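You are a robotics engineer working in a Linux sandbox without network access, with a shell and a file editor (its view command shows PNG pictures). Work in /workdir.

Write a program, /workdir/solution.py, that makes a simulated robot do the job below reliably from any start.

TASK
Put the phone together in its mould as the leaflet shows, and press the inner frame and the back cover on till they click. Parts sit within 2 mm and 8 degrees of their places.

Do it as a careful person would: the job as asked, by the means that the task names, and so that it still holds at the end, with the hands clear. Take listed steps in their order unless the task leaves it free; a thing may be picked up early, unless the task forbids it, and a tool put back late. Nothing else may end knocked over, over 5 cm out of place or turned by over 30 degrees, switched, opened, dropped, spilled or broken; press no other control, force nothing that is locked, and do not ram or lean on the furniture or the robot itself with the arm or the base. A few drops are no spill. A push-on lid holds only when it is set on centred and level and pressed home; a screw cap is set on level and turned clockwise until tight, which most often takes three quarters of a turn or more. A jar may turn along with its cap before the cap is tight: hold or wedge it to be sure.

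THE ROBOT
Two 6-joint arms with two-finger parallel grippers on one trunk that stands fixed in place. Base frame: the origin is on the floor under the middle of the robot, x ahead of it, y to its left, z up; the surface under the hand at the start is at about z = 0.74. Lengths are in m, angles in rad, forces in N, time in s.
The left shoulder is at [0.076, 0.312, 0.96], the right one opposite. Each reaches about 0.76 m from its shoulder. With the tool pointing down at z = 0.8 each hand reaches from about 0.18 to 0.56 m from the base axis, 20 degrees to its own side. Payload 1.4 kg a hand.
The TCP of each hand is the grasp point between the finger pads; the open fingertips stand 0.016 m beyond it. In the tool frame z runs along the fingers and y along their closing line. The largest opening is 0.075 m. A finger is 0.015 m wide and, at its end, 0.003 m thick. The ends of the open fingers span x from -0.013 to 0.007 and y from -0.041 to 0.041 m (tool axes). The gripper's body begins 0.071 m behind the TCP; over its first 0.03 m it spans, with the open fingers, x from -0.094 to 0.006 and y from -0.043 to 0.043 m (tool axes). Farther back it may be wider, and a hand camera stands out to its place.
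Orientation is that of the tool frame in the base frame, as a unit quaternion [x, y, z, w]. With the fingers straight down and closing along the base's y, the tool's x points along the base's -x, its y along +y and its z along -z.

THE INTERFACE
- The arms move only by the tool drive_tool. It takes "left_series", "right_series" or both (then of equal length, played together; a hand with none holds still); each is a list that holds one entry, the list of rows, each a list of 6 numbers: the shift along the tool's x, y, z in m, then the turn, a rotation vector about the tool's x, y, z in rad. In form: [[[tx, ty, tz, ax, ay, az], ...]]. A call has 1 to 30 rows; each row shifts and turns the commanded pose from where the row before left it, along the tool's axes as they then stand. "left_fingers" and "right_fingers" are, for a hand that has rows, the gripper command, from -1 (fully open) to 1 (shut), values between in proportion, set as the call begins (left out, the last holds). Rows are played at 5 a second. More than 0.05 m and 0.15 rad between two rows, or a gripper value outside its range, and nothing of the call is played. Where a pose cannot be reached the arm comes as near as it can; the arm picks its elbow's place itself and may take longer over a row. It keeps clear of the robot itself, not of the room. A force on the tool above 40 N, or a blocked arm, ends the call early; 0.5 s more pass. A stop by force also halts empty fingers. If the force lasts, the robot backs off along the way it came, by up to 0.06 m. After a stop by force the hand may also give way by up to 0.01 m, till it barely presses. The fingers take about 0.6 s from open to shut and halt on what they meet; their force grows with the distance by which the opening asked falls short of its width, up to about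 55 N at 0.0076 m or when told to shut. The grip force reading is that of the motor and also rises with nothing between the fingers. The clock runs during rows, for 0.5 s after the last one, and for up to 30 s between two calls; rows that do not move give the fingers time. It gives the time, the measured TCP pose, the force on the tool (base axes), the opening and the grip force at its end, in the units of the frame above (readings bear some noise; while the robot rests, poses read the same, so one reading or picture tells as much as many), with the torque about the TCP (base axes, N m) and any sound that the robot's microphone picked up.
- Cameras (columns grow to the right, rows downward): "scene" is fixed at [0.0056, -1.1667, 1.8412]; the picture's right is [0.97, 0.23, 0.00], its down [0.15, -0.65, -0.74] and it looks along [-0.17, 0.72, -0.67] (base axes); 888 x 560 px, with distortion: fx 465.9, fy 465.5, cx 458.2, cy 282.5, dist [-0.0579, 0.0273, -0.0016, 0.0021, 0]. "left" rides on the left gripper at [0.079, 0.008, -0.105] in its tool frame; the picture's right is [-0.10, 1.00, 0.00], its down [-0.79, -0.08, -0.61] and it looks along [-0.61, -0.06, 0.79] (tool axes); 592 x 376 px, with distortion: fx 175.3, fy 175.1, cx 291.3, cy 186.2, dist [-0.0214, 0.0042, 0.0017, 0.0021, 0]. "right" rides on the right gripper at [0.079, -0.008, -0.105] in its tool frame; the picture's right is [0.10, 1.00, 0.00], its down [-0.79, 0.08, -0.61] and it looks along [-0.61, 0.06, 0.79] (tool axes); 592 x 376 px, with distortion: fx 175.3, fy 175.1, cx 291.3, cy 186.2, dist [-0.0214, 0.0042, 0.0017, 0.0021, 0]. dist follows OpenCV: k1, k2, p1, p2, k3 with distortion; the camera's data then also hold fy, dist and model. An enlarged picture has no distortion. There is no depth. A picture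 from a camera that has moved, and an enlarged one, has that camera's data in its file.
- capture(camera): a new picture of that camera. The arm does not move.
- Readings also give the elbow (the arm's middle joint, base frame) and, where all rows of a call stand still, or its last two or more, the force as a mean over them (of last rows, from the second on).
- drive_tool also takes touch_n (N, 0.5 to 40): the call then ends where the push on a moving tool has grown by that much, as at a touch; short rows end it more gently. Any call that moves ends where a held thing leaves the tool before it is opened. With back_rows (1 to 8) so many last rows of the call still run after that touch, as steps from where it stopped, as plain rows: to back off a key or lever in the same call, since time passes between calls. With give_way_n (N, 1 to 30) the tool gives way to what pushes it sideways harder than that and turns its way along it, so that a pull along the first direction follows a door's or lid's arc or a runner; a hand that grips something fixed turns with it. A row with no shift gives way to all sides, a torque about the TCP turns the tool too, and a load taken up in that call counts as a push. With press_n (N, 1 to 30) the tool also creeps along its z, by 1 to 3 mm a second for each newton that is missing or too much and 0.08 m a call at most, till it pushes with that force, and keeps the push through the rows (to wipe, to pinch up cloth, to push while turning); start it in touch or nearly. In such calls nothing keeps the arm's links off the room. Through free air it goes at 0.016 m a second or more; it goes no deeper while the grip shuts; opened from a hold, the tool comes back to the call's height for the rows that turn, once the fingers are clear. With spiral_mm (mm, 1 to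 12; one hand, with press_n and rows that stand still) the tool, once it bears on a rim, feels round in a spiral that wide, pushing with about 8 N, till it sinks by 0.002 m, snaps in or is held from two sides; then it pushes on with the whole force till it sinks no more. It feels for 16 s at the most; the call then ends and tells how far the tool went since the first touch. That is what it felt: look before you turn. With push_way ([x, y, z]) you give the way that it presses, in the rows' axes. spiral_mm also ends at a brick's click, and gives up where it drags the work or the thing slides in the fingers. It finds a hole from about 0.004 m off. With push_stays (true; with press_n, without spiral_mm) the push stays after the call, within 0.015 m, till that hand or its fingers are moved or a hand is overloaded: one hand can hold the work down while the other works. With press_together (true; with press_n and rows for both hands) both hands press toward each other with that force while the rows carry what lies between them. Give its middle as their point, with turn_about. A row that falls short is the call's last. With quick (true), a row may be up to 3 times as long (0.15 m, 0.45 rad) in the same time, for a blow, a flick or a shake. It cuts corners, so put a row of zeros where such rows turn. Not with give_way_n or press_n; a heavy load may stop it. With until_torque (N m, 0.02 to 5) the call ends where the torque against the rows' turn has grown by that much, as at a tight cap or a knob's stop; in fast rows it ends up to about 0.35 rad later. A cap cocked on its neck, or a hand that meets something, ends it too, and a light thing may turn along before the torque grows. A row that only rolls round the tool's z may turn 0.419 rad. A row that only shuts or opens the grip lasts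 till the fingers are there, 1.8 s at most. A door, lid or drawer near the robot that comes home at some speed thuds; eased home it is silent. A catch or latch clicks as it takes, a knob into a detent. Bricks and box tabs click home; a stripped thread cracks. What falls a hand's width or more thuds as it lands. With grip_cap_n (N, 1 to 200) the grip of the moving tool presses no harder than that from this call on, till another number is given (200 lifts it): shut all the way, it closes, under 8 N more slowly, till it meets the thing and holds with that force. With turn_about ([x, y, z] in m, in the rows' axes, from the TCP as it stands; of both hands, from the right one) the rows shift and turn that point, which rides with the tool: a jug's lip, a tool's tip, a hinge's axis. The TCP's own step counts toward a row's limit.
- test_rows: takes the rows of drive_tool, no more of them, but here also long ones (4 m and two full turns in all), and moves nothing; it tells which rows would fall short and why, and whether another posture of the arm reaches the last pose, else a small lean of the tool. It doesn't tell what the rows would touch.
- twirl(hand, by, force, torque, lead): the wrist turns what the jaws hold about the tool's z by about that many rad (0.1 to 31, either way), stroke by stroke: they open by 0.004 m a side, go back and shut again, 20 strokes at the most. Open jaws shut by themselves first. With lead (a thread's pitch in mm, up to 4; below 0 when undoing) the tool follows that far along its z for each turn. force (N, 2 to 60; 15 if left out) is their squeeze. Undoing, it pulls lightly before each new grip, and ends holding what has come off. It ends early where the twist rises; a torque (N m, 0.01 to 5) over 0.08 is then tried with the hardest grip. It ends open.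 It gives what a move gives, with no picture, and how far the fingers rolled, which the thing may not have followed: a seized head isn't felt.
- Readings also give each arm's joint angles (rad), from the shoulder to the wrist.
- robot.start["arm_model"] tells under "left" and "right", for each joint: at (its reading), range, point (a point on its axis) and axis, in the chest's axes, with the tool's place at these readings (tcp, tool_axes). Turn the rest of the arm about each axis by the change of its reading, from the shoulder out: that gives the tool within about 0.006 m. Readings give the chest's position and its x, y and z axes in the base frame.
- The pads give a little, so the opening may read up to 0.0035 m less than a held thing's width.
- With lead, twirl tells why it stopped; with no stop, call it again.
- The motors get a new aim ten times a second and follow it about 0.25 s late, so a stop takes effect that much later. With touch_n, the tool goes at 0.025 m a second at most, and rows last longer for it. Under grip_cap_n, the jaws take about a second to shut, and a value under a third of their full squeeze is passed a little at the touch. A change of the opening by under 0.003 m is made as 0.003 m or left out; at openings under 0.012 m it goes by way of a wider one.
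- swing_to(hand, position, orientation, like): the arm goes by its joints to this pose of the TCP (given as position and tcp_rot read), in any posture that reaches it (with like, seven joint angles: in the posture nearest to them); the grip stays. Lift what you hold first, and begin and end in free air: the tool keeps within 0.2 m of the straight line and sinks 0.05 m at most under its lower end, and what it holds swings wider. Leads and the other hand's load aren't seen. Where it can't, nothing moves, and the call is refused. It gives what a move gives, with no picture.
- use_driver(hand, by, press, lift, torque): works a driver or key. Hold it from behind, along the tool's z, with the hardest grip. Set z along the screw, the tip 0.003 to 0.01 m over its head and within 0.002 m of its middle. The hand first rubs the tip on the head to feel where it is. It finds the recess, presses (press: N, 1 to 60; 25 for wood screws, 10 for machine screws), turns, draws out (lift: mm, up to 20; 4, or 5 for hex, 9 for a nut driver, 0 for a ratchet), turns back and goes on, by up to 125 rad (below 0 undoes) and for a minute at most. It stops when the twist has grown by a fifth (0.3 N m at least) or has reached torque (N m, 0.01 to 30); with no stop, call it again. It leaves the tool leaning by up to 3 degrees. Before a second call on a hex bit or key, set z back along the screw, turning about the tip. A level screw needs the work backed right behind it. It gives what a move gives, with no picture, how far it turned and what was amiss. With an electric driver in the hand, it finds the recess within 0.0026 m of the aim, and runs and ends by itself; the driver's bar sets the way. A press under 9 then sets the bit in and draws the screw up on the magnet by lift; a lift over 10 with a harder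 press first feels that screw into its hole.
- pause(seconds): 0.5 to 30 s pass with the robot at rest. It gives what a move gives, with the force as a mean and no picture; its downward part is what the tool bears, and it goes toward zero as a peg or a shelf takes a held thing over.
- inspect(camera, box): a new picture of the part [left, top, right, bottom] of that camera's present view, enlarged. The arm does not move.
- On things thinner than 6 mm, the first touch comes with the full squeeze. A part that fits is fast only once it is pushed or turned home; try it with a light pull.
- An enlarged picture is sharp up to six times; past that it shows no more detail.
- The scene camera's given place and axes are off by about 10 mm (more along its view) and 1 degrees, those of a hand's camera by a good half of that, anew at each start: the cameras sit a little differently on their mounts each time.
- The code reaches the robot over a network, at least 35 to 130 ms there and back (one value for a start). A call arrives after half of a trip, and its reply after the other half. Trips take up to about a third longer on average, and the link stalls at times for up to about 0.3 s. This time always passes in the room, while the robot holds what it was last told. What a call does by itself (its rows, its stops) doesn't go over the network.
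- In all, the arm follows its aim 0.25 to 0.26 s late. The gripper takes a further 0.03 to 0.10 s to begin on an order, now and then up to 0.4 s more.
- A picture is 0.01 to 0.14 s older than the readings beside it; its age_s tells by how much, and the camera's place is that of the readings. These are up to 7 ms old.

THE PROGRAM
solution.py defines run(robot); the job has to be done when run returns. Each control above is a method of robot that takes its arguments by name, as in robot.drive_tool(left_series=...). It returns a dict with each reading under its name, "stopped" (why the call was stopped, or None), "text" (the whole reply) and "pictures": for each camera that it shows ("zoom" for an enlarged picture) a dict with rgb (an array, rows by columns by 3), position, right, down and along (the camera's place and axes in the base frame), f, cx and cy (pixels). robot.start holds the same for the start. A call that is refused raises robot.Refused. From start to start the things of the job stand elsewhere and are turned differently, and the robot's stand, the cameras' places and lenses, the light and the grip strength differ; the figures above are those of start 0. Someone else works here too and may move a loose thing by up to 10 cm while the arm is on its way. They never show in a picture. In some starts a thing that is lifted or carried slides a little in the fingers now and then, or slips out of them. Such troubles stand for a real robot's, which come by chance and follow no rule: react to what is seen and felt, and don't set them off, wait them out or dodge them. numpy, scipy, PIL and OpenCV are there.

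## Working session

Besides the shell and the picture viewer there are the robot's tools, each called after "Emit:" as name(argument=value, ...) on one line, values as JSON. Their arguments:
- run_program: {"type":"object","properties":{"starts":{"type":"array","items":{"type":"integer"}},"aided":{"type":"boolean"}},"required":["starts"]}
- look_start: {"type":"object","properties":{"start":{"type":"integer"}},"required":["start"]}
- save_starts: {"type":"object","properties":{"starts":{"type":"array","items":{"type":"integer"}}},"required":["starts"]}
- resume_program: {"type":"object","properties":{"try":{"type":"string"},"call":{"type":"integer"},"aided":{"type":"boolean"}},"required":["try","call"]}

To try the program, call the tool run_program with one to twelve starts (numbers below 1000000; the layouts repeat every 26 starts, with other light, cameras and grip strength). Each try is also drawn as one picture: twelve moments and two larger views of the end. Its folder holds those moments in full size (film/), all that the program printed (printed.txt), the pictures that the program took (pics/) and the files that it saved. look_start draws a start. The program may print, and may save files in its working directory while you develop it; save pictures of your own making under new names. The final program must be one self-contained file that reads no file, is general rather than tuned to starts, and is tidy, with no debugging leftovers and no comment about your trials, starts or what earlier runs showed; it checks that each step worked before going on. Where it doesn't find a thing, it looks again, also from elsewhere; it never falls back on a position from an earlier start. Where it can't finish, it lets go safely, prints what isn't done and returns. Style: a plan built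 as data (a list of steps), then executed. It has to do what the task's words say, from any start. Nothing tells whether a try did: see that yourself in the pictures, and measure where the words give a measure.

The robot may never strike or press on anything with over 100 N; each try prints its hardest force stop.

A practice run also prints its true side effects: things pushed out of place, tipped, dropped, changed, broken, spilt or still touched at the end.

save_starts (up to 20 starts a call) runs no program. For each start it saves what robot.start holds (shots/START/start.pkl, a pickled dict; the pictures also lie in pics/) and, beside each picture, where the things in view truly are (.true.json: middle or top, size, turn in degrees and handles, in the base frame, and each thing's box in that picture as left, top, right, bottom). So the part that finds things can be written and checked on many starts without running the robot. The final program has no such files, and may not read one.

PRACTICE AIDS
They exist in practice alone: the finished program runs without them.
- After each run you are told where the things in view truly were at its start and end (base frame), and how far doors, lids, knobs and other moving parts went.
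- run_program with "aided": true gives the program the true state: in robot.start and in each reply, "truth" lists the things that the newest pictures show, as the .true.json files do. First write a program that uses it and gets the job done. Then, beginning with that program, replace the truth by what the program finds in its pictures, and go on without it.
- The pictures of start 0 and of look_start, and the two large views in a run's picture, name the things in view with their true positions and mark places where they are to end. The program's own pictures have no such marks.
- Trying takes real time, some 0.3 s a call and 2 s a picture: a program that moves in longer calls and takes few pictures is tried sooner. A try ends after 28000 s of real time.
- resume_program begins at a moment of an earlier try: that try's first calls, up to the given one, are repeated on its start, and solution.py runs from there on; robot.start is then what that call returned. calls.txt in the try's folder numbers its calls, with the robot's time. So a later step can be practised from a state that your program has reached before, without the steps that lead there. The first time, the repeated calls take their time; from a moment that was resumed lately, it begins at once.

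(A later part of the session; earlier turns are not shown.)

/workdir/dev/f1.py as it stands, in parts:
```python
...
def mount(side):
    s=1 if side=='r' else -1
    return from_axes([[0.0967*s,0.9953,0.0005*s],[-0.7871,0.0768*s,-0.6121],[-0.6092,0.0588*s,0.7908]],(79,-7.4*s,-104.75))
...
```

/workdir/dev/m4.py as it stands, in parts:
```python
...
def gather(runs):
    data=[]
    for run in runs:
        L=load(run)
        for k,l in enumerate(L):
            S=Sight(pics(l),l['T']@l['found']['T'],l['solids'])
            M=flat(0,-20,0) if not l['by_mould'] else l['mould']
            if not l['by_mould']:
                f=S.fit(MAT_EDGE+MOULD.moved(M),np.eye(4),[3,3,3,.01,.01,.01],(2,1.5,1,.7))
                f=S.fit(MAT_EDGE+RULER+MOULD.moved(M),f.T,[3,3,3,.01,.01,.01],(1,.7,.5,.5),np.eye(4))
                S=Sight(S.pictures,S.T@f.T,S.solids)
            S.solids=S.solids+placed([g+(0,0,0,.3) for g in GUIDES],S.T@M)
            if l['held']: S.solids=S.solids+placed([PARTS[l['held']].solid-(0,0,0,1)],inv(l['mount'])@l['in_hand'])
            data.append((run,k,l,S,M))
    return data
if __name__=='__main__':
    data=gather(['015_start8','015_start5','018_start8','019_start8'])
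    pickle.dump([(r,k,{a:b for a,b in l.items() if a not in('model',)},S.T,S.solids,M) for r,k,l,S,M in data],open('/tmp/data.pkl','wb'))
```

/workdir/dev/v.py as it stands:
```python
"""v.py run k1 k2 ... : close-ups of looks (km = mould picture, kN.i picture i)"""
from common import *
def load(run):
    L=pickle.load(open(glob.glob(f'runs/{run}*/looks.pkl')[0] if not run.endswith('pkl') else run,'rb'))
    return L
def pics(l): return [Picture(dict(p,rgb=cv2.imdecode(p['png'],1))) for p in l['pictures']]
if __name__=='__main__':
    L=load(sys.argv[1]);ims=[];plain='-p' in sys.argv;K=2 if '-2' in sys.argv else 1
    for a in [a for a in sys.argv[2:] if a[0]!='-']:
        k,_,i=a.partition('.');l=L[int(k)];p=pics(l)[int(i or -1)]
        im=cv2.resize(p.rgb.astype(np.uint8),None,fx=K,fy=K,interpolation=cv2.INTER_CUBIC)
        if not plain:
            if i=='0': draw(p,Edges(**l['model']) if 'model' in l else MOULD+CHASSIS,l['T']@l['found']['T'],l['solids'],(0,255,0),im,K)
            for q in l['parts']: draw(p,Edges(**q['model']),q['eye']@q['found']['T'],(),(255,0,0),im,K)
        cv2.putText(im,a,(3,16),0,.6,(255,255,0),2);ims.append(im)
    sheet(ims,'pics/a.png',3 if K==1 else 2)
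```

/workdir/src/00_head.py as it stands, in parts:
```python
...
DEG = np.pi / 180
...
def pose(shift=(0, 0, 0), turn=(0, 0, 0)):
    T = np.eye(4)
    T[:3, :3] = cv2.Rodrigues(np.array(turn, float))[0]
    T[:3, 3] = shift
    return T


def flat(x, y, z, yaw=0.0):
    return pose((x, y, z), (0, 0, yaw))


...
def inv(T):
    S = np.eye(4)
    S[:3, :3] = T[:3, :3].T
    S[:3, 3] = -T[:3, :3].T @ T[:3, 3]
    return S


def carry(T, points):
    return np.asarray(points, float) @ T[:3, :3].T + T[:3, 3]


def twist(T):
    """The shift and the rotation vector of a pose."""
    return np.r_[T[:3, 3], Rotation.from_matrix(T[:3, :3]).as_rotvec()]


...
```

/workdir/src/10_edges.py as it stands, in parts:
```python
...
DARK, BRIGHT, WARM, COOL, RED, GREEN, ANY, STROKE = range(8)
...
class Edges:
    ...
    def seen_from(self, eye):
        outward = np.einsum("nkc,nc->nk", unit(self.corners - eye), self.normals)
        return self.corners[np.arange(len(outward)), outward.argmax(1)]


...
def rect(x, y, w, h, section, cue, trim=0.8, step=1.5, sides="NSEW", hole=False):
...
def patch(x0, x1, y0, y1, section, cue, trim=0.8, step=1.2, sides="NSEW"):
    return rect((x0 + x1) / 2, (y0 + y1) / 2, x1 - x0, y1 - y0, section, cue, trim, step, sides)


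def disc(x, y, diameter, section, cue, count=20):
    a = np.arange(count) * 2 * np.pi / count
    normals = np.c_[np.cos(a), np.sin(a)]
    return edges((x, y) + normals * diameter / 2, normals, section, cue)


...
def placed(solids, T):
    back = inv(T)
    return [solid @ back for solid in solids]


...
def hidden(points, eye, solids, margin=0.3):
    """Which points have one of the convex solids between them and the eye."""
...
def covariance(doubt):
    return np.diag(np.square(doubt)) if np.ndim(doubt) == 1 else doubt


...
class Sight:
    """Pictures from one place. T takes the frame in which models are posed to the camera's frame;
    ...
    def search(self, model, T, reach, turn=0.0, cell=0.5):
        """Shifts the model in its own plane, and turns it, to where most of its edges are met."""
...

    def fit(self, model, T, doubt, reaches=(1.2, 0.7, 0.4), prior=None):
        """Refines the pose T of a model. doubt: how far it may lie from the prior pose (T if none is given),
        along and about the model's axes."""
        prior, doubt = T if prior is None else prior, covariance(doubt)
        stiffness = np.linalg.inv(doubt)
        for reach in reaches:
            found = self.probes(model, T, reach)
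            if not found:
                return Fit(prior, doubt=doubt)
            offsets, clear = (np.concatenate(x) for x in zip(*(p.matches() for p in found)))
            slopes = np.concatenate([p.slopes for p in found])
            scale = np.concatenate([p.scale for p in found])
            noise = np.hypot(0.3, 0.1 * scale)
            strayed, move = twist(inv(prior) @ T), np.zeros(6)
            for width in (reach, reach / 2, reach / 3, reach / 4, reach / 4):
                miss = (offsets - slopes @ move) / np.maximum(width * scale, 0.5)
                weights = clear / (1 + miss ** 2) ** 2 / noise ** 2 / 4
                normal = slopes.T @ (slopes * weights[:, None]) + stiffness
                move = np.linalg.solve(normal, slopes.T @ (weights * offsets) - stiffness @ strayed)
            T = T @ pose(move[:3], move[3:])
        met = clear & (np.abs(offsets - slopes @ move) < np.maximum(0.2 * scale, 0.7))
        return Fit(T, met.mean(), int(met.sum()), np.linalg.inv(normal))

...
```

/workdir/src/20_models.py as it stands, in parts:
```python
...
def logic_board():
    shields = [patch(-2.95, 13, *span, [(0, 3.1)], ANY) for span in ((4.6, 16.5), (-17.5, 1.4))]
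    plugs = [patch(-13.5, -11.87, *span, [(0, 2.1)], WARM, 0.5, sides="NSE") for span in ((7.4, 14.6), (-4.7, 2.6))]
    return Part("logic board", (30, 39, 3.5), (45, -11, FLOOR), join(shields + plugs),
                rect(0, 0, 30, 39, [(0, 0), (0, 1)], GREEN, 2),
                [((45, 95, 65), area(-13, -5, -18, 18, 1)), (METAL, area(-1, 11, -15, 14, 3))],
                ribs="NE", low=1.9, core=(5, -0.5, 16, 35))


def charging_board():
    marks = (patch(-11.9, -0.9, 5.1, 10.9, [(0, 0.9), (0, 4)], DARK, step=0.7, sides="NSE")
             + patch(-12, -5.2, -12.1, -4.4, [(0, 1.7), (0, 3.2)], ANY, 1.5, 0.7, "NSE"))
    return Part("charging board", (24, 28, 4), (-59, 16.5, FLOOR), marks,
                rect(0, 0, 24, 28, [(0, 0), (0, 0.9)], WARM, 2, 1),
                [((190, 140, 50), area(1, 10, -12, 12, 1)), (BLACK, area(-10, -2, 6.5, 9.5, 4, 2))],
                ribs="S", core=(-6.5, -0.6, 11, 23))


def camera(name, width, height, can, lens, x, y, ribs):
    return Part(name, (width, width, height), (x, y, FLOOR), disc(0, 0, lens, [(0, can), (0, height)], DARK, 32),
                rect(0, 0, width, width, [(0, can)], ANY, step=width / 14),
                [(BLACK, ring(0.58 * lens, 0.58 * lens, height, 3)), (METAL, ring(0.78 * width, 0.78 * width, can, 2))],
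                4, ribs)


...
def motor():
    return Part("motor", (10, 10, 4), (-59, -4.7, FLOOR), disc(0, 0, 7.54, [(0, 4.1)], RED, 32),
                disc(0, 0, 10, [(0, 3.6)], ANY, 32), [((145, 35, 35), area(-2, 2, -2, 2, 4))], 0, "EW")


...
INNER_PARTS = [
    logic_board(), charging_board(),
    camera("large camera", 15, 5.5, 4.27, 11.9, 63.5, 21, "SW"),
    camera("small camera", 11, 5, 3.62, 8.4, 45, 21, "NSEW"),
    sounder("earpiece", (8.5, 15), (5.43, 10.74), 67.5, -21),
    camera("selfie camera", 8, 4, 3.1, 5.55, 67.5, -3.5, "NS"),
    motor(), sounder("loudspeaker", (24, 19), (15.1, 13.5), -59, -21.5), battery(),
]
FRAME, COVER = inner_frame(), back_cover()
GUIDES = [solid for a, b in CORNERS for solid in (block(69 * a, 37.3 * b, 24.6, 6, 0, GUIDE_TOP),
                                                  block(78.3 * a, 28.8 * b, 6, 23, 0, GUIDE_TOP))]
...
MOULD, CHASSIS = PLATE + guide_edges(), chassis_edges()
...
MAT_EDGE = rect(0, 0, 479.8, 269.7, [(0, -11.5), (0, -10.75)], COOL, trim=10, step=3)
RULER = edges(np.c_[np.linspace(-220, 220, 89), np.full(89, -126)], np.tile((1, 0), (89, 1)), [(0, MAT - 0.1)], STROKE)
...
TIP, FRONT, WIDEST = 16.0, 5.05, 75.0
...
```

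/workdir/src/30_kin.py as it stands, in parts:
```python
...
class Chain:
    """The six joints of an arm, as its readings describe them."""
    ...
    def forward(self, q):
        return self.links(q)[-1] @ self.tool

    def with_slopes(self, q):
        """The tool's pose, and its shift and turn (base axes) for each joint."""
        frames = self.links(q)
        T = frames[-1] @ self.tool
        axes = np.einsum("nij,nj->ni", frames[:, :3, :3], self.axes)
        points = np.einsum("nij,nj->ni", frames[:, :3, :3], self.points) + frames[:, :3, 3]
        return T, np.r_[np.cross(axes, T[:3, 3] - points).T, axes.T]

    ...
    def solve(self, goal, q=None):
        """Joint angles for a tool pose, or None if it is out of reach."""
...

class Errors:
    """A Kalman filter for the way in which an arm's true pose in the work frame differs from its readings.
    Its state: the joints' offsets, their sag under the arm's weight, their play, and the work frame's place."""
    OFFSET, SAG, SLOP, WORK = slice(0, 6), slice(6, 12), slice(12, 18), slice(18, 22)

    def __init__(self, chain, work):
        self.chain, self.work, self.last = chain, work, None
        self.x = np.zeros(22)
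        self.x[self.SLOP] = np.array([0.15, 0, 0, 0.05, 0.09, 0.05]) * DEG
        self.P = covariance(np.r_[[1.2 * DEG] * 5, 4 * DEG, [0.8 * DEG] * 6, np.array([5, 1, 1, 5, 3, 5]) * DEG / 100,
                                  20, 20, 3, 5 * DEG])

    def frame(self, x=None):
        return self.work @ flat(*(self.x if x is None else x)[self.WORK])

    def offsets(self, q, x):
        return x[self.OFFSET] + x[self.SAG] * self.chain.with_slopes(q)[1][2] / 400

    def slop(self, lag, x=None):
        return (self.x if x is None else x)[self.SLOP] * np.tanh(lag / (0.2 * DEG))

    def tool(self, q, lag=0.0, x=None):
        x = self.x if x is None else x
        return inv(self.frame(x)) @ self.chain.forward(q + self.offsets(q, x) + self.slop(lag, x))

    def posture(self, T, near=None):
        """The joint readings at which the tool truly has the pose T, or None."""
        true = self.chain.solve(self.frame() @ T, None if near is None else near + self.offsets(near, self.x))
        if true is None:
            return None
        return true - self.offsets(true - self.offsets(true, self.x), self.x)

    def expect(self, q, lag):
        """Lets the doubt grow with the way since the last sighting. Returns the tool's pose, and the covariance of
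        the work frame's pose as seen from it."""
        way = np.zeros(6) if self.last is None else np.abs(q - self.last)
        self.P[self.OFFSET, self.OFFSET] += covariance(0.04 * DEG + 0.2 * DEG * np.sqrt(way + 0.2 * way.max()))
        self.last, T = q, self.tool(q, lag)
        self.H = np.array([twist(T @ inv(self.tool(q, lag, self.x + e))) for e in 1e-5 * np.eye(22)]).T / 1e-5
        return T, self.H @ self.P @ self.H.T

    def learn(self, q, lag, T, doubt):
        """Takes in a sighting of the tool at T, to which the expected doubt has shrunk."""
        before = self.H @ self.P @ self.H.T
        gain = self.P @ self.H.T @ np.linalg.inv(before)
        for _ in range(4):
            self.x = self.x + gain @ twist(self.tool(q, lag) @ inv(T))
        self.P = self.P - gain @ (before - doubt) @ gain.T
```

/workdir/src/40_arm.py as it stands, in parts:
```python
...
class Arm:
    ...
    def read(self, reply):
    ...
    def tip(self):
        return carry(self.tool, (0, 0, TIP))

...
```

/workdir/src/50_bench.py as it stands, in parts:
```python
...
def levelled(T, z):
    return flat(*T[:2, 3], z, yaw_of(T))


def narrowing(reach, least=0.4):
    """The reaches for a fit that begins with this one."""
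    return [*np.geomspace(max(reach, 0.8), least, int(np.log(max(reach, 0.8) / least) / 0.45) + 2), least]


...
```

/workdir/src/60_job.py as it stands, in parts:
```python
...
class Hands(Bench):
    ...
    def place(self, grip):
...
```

View /workdir/pics/a.png

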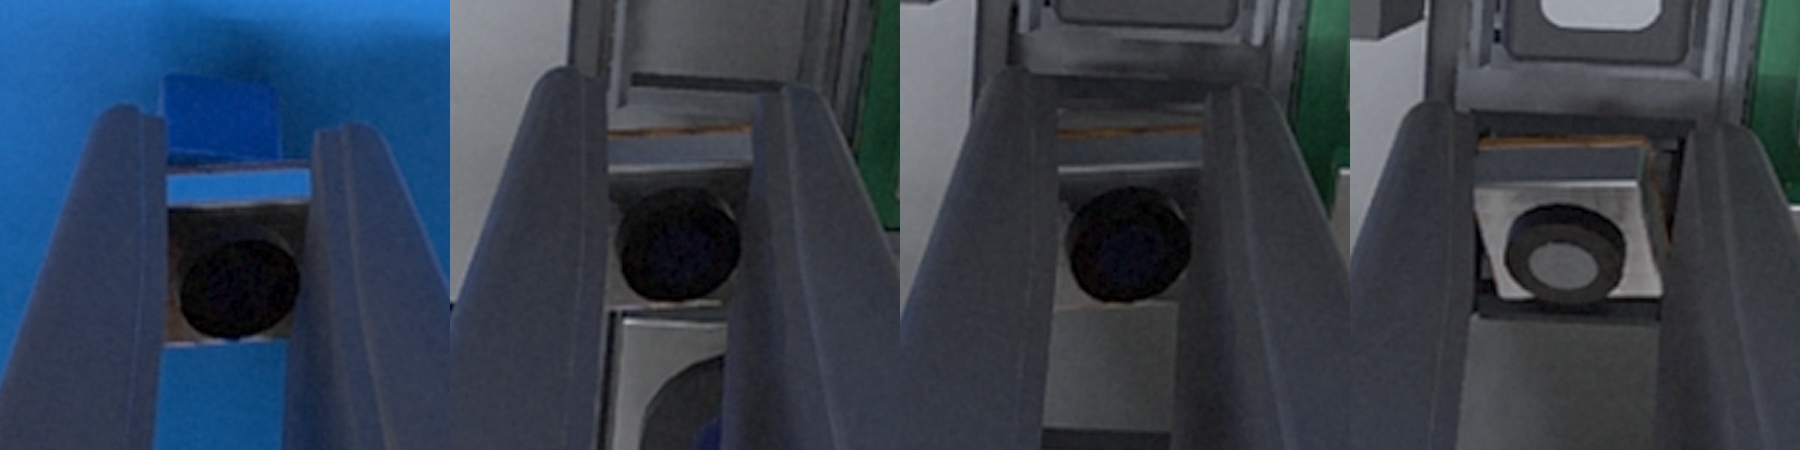

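```bash
cd /workdir && cp -r src src_v1 && python3 - <<'EOF'
p='src/30_kin.py';s=open(p).read()
s=s[:s.index('class Errors:')]+'''class Errors:
    """The way in which an arm's true pose in the work frame differs from its readings:
    the joints' offsets, their sag under the arm's weight, their play, and the work frame's place."""
    OFFSET, SAG, SLOP, WORK = slice(0, 6), slice(6, 12), slice(12, 18), slice(18, 22)
    DOUBT = np.r_[[1.2 * DEG] * 5, 4 * DEG, [0.8 * DEG] * 6, np.array([5, 1, 1, 5, 3, 5]) * DEG / 100, 20, 20, 3, 5 * DEG]

    def __init__(self, chain, work):
        self.chain, self.work, self.last = chain, work, None
        self.x = np.zeros(22)
        self.x[self.SLOP] = np.array([0.15, 0, 0, 0.05, 0.09, 0.05]) * DEG

    def frame(self, x=None):
        return self.work @ flat(*(self.x if x is None else x)[self.WORK])

    def offsets(self, q, x):
        return x[self.OFFSET] + x[self.SAG] * self.chain.with_slopes(q)[1][2] / 400

    def slop(self, lag, x=None):
        return (self.x if x is None else x)[self.SLOP] * np.tanh(lag / (0.2 * DEG))

    def tool(self, q, lag=0.0, x=None):
        x = self.x if x is None else x
        return inv(self.frame(x)) @ self.chain.forward(q + self.offsets(q, x) + self.slop(lag, x))

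    def posture(self, T, near=None):
        """The joint readings at which the tool truly has the pose T, or None."""
        true = self.chain.solve(self.frame() @ T, None if near is None else near + self.offsets(near, self.x))
        if true is None:
            return None
        return true - self.offsets(true - self.offsets(true, self.x), self.x)

    def drift(self, q):
        """How far the errors may have changed on the way since the last sighting."""
        way = np.zeros(6) if self.last is None else np.abs(q - self.last)
        self.last = q
        return np.r_[0.04 * DEG + 0.2 * DEG * np.sqrt(way + 0.2 * way.max()), np.zeros(16)]


class Belief:
    """One Kalman filter for the errors of the arms and the poses of the things on the bench."""

    def __init__(self):
        self.P, self.slots, self.poses = np.zeros((0, 0)), {}, {}

    def reset(self, member, doubt):
        if member not in self.slots:
            self.slots[member] = slice(len(self.P), len(self.P) + len(doubt))
            self.P = np.pad(self.P, (0, len(doubt)))
        self.P[self.slots[member]] = self.P[:, self.slots[member]] = 0
        self.blur(member, doubt)

    def blur(self, member, doubt):
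        self.P[self.slots[member], self.slots[member]] += covariance(doubt)

    def put(self, thing, T, doubt):
        self.poses[thing] = T
        self.reset(thing, doubt)

    def expect(self, arm, thing):
        """The covariance of a thing's pose as seen from an arm's tool."""
        def seen(x):
            return inv(arm.errors.tool(arm.q, arm.q - arm.aim, x)) @ self.poses[thing]
        back, self.H = inv(seen(arm.errors.x)), np.zeros((6, len(self.P)))
        self.H[:, self.slots[arm]] = np.array([twist(back @ seen(arm.errors.x + e)) for e in 1e-5 * np.eye(22)]).T / 1e-5
        self.H[:, self.slots[thing]] = np.eye(6)
        return self.H @ self.P @ self.H.T

    def learn(self, arm, thing, seen, doubt):
        """Takes in the thing's pose as seen from the tool, and the doubt to which the expected one has shrunk."""
        before = self.H @ self.P @ self.H.T
        gain = self.P @ self.H.T @ np.linalg.inv(before)
        for _ in range(3):
            change = gain @ twist(inv(self.poses[thing]) @ arm.tool @ seen)
            for member, slot in self.slots.items():
                if member in self.poses:
                    self.poses[member] = self.poses[member] @ pose(*change[slot].reshape(2, 3))
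                else:
                    member.errors.x = member.errors.x + change[slot]
        self.P = self.P - gain @ (before - doubt) @ gain.T
        self.P = (self.P + self.P.T) / 2
'''
open(p,'w').write(s)
p='src/10_edges.py';s=open(p).read()
s=s.replace('''    def fit(self, model, T, doubt, reaches=(1.2, 0.7, 0.4), prior=None):
        """Refines the pose T of a model. doubt: how far it may lie from the prior pose (T if none is given),
        along and about the model's axes."""''','''    def fit(self, model, T, doubt, reaches=(1.2, 0.7, 0.4), prior=None, grain=0.1):
        """Refines the pose T of a model. doubt: how far it may lie from the prior pose (T if none is given),
        along and about the model's axes. grain (mm): how little a single sample is to be trusted."""''')
s=s.replace("noise = np.hypot(0.3, 0.1 * scale)","noise = np.hypot(0.3, grain * scale)")
open(p,'w').write(s)
p='src/20_models.py';s=open(p).read()
s=s.replace('''patch(-2.95, 13, *span, [(0, 3.1)], ANY) for span in ((4.6, 16.5), (-17.5, 1.4))]''','''patch(-2.9, 13, *span, [(0, 3.5)], ANY) for span in ((4.6, 16.4), (-17.4, 1.4))]''')
s=s.replace('''patch(-13.5, -11.87, *span, [(0, 2.1)], WARM, 0.5, sides="NSE") for span in ((7.4, 14.6), (-4.7, 2.6))]''','''patch(-13.5, -11.75, *span, [(0, 2.55)], WARM, 0.5, sides="NSE") for span in ((7.5, 14.65), (-4.55, 2.65))]''')
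s=s.replace("rect(0, 0, 30, 39, [(0, 0), (0, 1)], GREEN, 2)","rect(0, 0, 30, 39, [(0, 0.5), (0, 1.3)], GREEN, 2)")
s=s.replace('''patch(-11.9, -0.9, 5.1, 10.9, [(0, 0.9), (0, 4)], DARK, step=0.7, sides="NSE")''','''patch(-11.9, -0.75, 5.05, 10.95, [(0, 1.4), (0, 3.9)], DARK, step=0.7, sides="NSE")''')
s=s.replace('''patch(-12, -5.2, -12.1, -4.4, [(0, 1.7), (0, 3.2)], ANY, 1.5, 0.7, "NSE")''','''patch(-12, -5.2, -11.9, -4.35, [(0, 1.4), (0, 3.9)], ANY, 1.5, 0.7, "NSE")''')
s=s.replace("rect(0, 0, 24, 28, [(0, 0), (0, 0.9)], WARM, 2, 1)","rect(0, 0, 24, 28, [(0, 0.5), (0, 1.2)], WARM, 2, 1)")
s=s.replace('''disc(0, 0, lens, [(0, can), (0, height)], DARK, 32),
                rect(0, 0, width, width, [(0, can)], ANY, step=width / 14),''','''disc(0, 0, lens, [(0, can + 0.2), (0, height)], DARK, 32),
                rect(0, 0, width - 0.2, width - 0.2, [(0, can)], ANY, step=width / 14),''')
s=s.replace('15, 5.5, 4.27, 11.9,','15, 5.4, 3.85, 11.95,').replace('11, 5, 3.62, 8.4,','11, 5.05, 3.6, 8.3,').replace('8, 4, 3.1, 5.55,','8, 4.1, 2.9, 5.45,')
s=s.replace("(5.43, 10.74)","(5.35, 10.55)").replace("(15.1, 13.5)","(15.05, 13.5)").replace("disc(0, 0, 7.54, [(0, 4.1)], RED, 32)","disc(0, 0, 7.6, [(0, 4)], RED, 32)").replace("disc(0, 0, 10, [(0, 3.6)], ANY, 32)","disc(0, 0, 10.05, [(0, 3.55)], ANY, 32)")
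open(p,'w').write(s)
EOF
cat > dev/h2.py <<'EOF'
from v import *
PARTS={p.name:p for p in INNER_PARTS+[FRAME,COVER]}
class A:
    @property
    def tool(s): return s.errors.tool(s.q,s.q-s.aim)
def replay(run,start,refs,grain=.5,verbose=False):
    L=load(run);st=pickle.load(open(f'shots/{start}/start.pkl','rb'))
    B=Belief();arms={};B.put('mat',np.eye(4),np.zeros(6));B.put('mould',flat(0,-20,0),[1,1,0,0,0,.01]);out={}
    first={}
    for l in L:
        for q in l['parts']: first.setdefault(q['name'],levelled(q['found']['T'],-3))
    for n,T in first.items(): B.put(n,T,[2,2,0,0,0,.05 if PARTS[n].symmetry else 0])
    gone=set()
    for k,l in enumerate(L):
        if l['side'] not in arms:
            a=arms[l['side']]=A();c=Chain(st,l['side']);a.errors=Errors(c,levelled(c.forward(l['q'])@inv(l['tool']),753));B.reset(a,Errors.DOUBT)
            a.q,a.aim=l['q'],l['aim'];B.expect(a,'mat');B.learn(a,'mat',inv(l['tool']),covariance([1,1,1,.005,.005,.005]))
        a=arms[l['side']];a.q,a.aim,a.mount=l['q'],l['aim'],l['mount'];B.blur(a,a.errors.drift(a.q))
        if l['held']: gone.add(l['held'])
        so=l['solids']+(placed([PARTS[l['held']].solid-(0,0,0,.8)],inv(l['mount'])@l['in_hand']) if l['held'] else [])
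        S=Sight(pics(l),inv(a.tool@a.mount),so)
        def obs(name,model,least,grain=.1,share=.6,search=True):
            T=B.poses[name];D=B.expect(a,name);sp=np.sqrt(np.diag(D));reach=max(3*sp[:3].max(),least)
            eye=inv(S.T)[:3,3];P=carry(T,model.seen_from(carry(inv(T),eye)))
            model=model[~hidden(P,eye,placed(GUIDES,B.poses['mould']),-.3)]
            if name=='mould': model=model[~hidden(carry(T,model.seen_from(carry(inv(T),eye))),eye,[s for n in l['fitted'] for s in placed([PARTS[n].solid],T@PARTS[n].seat)],.7)]
            if len(model.cues)<12: return
            T0=S.search(model,T,reach,3*sp[5],max(reach/7,.3)) if search and reach>1.2 else T
            f=S.fit(model,T0,D,narrowing(min(reach/2,2.5) if search else least,.5),T,grain)
            if f.share>share and f.count>12:
                B.learn(a,name,a.mount@S.T@f.T,f.doubt);S.T=inv(a.tool@a.mount)
            return '%s %.2f/%d'%(name[:5],f.share,f.count)
        log=[]
        survey=carry(l['tool'],(0,0,TIP))[2]>100
        target=[q['name'] for q in l['parts'] if not l['by_mould'] and not l['held'] and l['opening']>min(PARTS[q['name']].core[2:] if PARTS[q['name']].core else PARTS[q['name']].size[:2])+3 and not (q['name']=='charging board' and l['opening']<25) and not (q['name']=='earpiece' and l['opening']<15)]
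        if l['by_mould']:
            B.blur('mould',[.3,.3,0,0,0,.002]);log.append(obs('mould',MOULD,5));log.append(obs('mould',CHASSIS,.7,search=False));log.append(obs('mat',MAT_EDGE,1,grain,search=False))
        else:
            log.append(obs('mat',MAT_EDGE,5,grain))
            if 'M' in refs or survey: log.append(obs('mould',MOULD,2,.2))
        if 'O' in refs or survey:
            for n in first:
                if n not in gone and n not in target and (n not in [q['name'] for q in l['parts']]): log.append(obs(n,PARTS[n].edges,1,.2,.7))
        if 'T' in refs:
            for n in target: B.blur(n,[.1,.1,0,0,0,0]);log.append(obs(n,PARTS[n].edges,2,.2))
        if 'R' in refs or survey: log.append(obs('mat',RULER,1.2,.2,.5,False))
        D=B.expect(a,'mat');tip=carry(a.tool,(0,0,TIP));J=np.c_[np.eye(3),np.array([np.cross(e,tip) for e in np.eye(3)]).T]
        if target or l['by_mould']: out[k]=(tip[2],np.sqrt(J@D@J.T)[2,2],carry(l['tool'],(0,0,TIP))[2],target[0] if target else '')
        if verbose: print(k,tip,[x for x in log if x])
    return out
if __name__=='__main__':
  for run,start in (('015_start8',8),('018_start8',8)):
    R={r:replay(run,start,r) for r in ('MRTO','MRT','RT','MT')}
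    for k,(z,sd,old,name) in R['MRTO'].items():
        if name or k%5==0: print(k,'%-14s'%name,'old %5.2f'%(old-z),*['%s %5.2f (%.2f)'%(r,R[r][k][0]-z,R[r][k][1]) for r in R])
EOF
time python3 dev/h2.py 2>&1 | grep -v Warn
```

```text
  if target or l['by_mould']: out[k]=(tip[2],np.sqrt(J@D@J.T)[2,2],carry(l['tool'],(0,0,TIP))[2],target[0] if target else '')
3 logic board    old -0.37 MRTO  0.00 (0.10) MRT -0.05 (0.12) RT -0.11 (0.14) MT -0.02 (0.15)
4 logic board    old -0.43 MRTO  0.00 (0.09) MRT -0.06 (0.11) RT -0.06 (0.13) MT -0.12 (0.13)
5 logic board    old -0.40 MRTO  0.00 (0.09) MRT -0.03 (0.11) RT -0.18 (0.13) MT  0.03 (0.13)
10                old -0.01 MRTO  0.00 (0.07) MRT -0.00 (0.07) RT -0.01 (0.07) MT -0.01 (0.07)
15                old  0.00 MRTO  0.00 (0.06) MRT -0.00 (0.06) RT  0.00 (0.06) MT  0.00 (0.06)
16 charging board old  2.99 MRTO  0.00 (0.17) MRT -0.05 (0.17) RT  0.03 (0.18) MT -0.09 (0.18)
17 charging board old  0.63 MRTO  0.00 (0.14) MRT -0.06 (0.14) RT  0.07 (0.16) MT -0.10 (0.16)
18 charging board old -0.32 MRTO  0.00 (0.14) MRT  0.03 (0.17) RT  0.15 (0.19) MT -0.02 (0.18)
19 charging board old -0.85 MRTO  0.00 (0.12) MRT -0.15 (0.13) RT -0.04 (0.15) MT -0.19 (0.15)
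25                old  0.14 MRTO  0.00 (0.08) MRT -0.01 (0.08) RT -0.00 (0.08) MT  0.02 (0.09)
30                old  0.07 MRTO  0.00 (0.06) MRT -0.00 (0.06) RT -0.01 (0.06) MT -0.01 (0.06)
31 large camera   old -0.13 MRTO  0.00 (0.10) MRT  0.06 (0.15) RT  0.10 (0.16) MT  0.11 (0.18)
32 large camera   old -0.19 MRTO  0.00 (0.07) MRT -0.03 (0.11) RT -0.03 (0.11) MT -0.06 (0.13)
33 large camera   old -0.21 MRTO  0.00 (0.07) MRT -0.05 (0.10) RT -0.07 (0.11) MT -0.09 (0.11)
40                old -0.00 MRTO  0.00 (0.09) MRT  0.01 (0.09) RT  0.01 (0.09) MT -0.01 (0.09)
44 small camera   old -0.20 MRTO  0.00 (0.14) MRT  0.11 (0.21) RT  0.18 (0.48) MT  0.09 (0.26)
45 small camera   old -0.32 MRTO  0.00 (0.13) MRT  0.23 (0.19) RT  0.01 (0.43) MT  0.20 (0.23)
46 small camera   old -0.14 MRTO  0.00 (0.13) MRT  0.26 (0.20) RT  0.27 (0.43) MT  0.24 (0.23)
47 small camera   old -0.03 MRTO  0.00 (0.13) MRT  0.25 (0.22) RT  0.32 (0.46) MT  0.24 (0.24)
50                old  0.15 MRTO  0.00 (0.07) MRT  0.14 (0.06) RT  0.18 (0.06) MT  0.15 (0.06)
55                old -0.00 MRTO  0.00 (0.06) MRT  0.01 (0.07) RT  0.01 (0.07) MT  0.01 (0.07)
58 earpiece       old -0.92 MRTO  0.00 (0.28) MRT -0.37 (0.32) RT -0.71 (0.38) MT -0.37 (0.32)
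59 earpiece       old -0.94 MRTO  0.00 (0.23) MRT -0.40 (0.29) RT -0.69 (0.34) MT -0.40 (0.30)
60 earpiece       old -0.84 MRTO  0.00 (0.21) MRT -0.38 (0.29) RT -0.71 (0.34) MT -0.39 (0.29)
65                old -0.41 MRTO  0.00 (0.08) MRT  0.08 (0.08) RT  0.08 (0.08) MT  0.09 (0.08)
68 selfie camera  old -0.15 MRTO  0.00 (0.32) MRT -0.48 (0.20) RT -0.76 (0.23) MT -0.07 (0.24)
69 selfie camera  old -0.29 MRTO  0.00 (0.28) MRT -0.18 (0.24) RT -0.79 (0.21) MT  0.20 (0.28)
70 selfie camera  old  0.38 MRTO  0.00 (0.23) MRT  0.05 (0.17) RT -0.64 (0.25) MT  0.74 (0.28)
71 selfie camera  old  0.45 MRTO  0.00 (0.20) MRT  0.16 (0.16) RT -0.42 (0.21) MT  0.80 (0.27)
75                old -0.27 MRTO  0.00 (0.09) MRT  0.03 (0.09) RT  0.13 (0.09) MT  0.11 (0.09)
79 motor          old -0.78 MRTO  0.00 (0.20) MRT  0.12 (0.27) RT -0.96 (0.50) MT  0.08 (0.31)
80 motor          old -0.53 MRTO  0.00 (0.15) MRT  0.09 (0.22) RT -1.24 (0.49) MT  0.06 (0.28)
81 motor          old -0.18 MRTO  0.00 (0.14) MRT -0.00 (0.21) RT -1.21 (0.50) MT -0.05 (0.25)
85                old -0.31 MRTO  0.00 (0.08) MRT  0.01 (0.08) RT  0.04 (0.08) MT  0.01 (0.08)
89 loudspeaker    old -0.28 MRTO  0.00 (0.29) MRT  0.32 (0.26) RT  0.11 (0.29) MT  0.26 (0.27)
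90 loudspeaker    old -0.32 MRTO  0.00 (0.26) MRT  0.21 (0.25) RT  0.11 (0.27) MT  0.19 (0.26)
91 loudspeaker    old -0.77 MRTO  0.00 (0.46) MRT -0.28 (0.34) RT  0.10 (0.47) MT  0.10 (0.26)
92 loudspeaker    old -0.74 MRTO  0.00 (0.25) MRT  0.10 (0.26) RT  0.12 (0.25) MT  0.20 (0.24)
95                old -0.18 MRTO  0.00 (0.09) MRT  0.01 (0.10) RT  0.00 (0.11) MT  0.01 (0.11)
100                old -0.03 MRTO  0.00 (0.08) MRT  0.04 (0.09) RT  0.04 (0.09) MT  0.04 (0.09)
105 battery        old -1.23 MRTO  0.00 (0.12) MRT  0.11 (0.12) RT  0.10 (0.14) MT  0.17 (0.14)
106 battery        old -1.39 MRTO  0.00 (0.10) MRT  0.08 (0.10) RT  0.10 (0.13) MT  0.13 (0.11)
107 battery        old -1.61 MRTO  0.00 (0.10) MRT  0.05 (0.11) RT  0.04 (0.13) MT  0.11 (0.11)
108 battery        old -1.23 MRTO  0.00 (0.10) MRT  0.04 (0.10) RT  0.09 (0.12) MT  0.11 (0.10)
115                old  0.11 MRTO  0.00 (0.05) MRT -0.00 (0.05) RT -0.00 (0.05) MT  0.00 (0.05)
118 inner frame    old -1.03 MRTO  0.00 (0.13) MRT -0.01 (0.13) RT  0.01 (0.13) MT -0.01 (0.13)
119 inner frame    old -1.21 MRTO  0.00 (0.12) MRT -0.01 (0.12) RT  0.02 (0.12) MT  0.00 (0.12)
120 inner frame    old -1.15 MRTO  0.00 (0.12) MRT -0.00 (0.12) RT  0.02 (0.12) MT -0.01 (0.12)
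121 inner frame    old -1.34 MRTO  0.00 (0.11) MRT -0.01 (0.11) RT  0.02 (0.11) MT  0.01 (0.11)
125                old -0.06 MRTO  0.00 (0.09) MRT  0.00 (0.09) RT -0.01 (0.09) MT  0.02 (0.09)
4 inner frame    old  1.30 MRTO  0.00 (0.07) MRT  0.00 (0.07) RT  0.01 (0.07) MT  0.02 (0.07)
5 inner frame    old  1.47 MRTO  0.00 (0.08) MRT  0.00 (0.08) RT  0.03 (0.08) MT  0.00 (0.08)
6 inner frame    old  1.35 MRTO  0.00 (0.06) MRT  0.00 (0.06) RT  0.02 (0.06) MT  0.02 (0.06)
7 inner frame    old  1.11 MRTO  0.00 (0.06) MRT  0.00 (0.06) RT  0.03 (0.06) MT  0.03 (0.06)
8 inner frame    old  1.07 MRTO  0.00 (0.06) MRT  0.00 (0.06) RT  0.02 (0.06) MT  0.02 (0.06)
15                old  0.03 MRTO  0.00 (0.12) MRT  0.00 (0.12) RT -0.01 (0.12) MT -0.02 (0.12)
real	0m56.328s
user	1m2.119s
sys	0m0.236s
```

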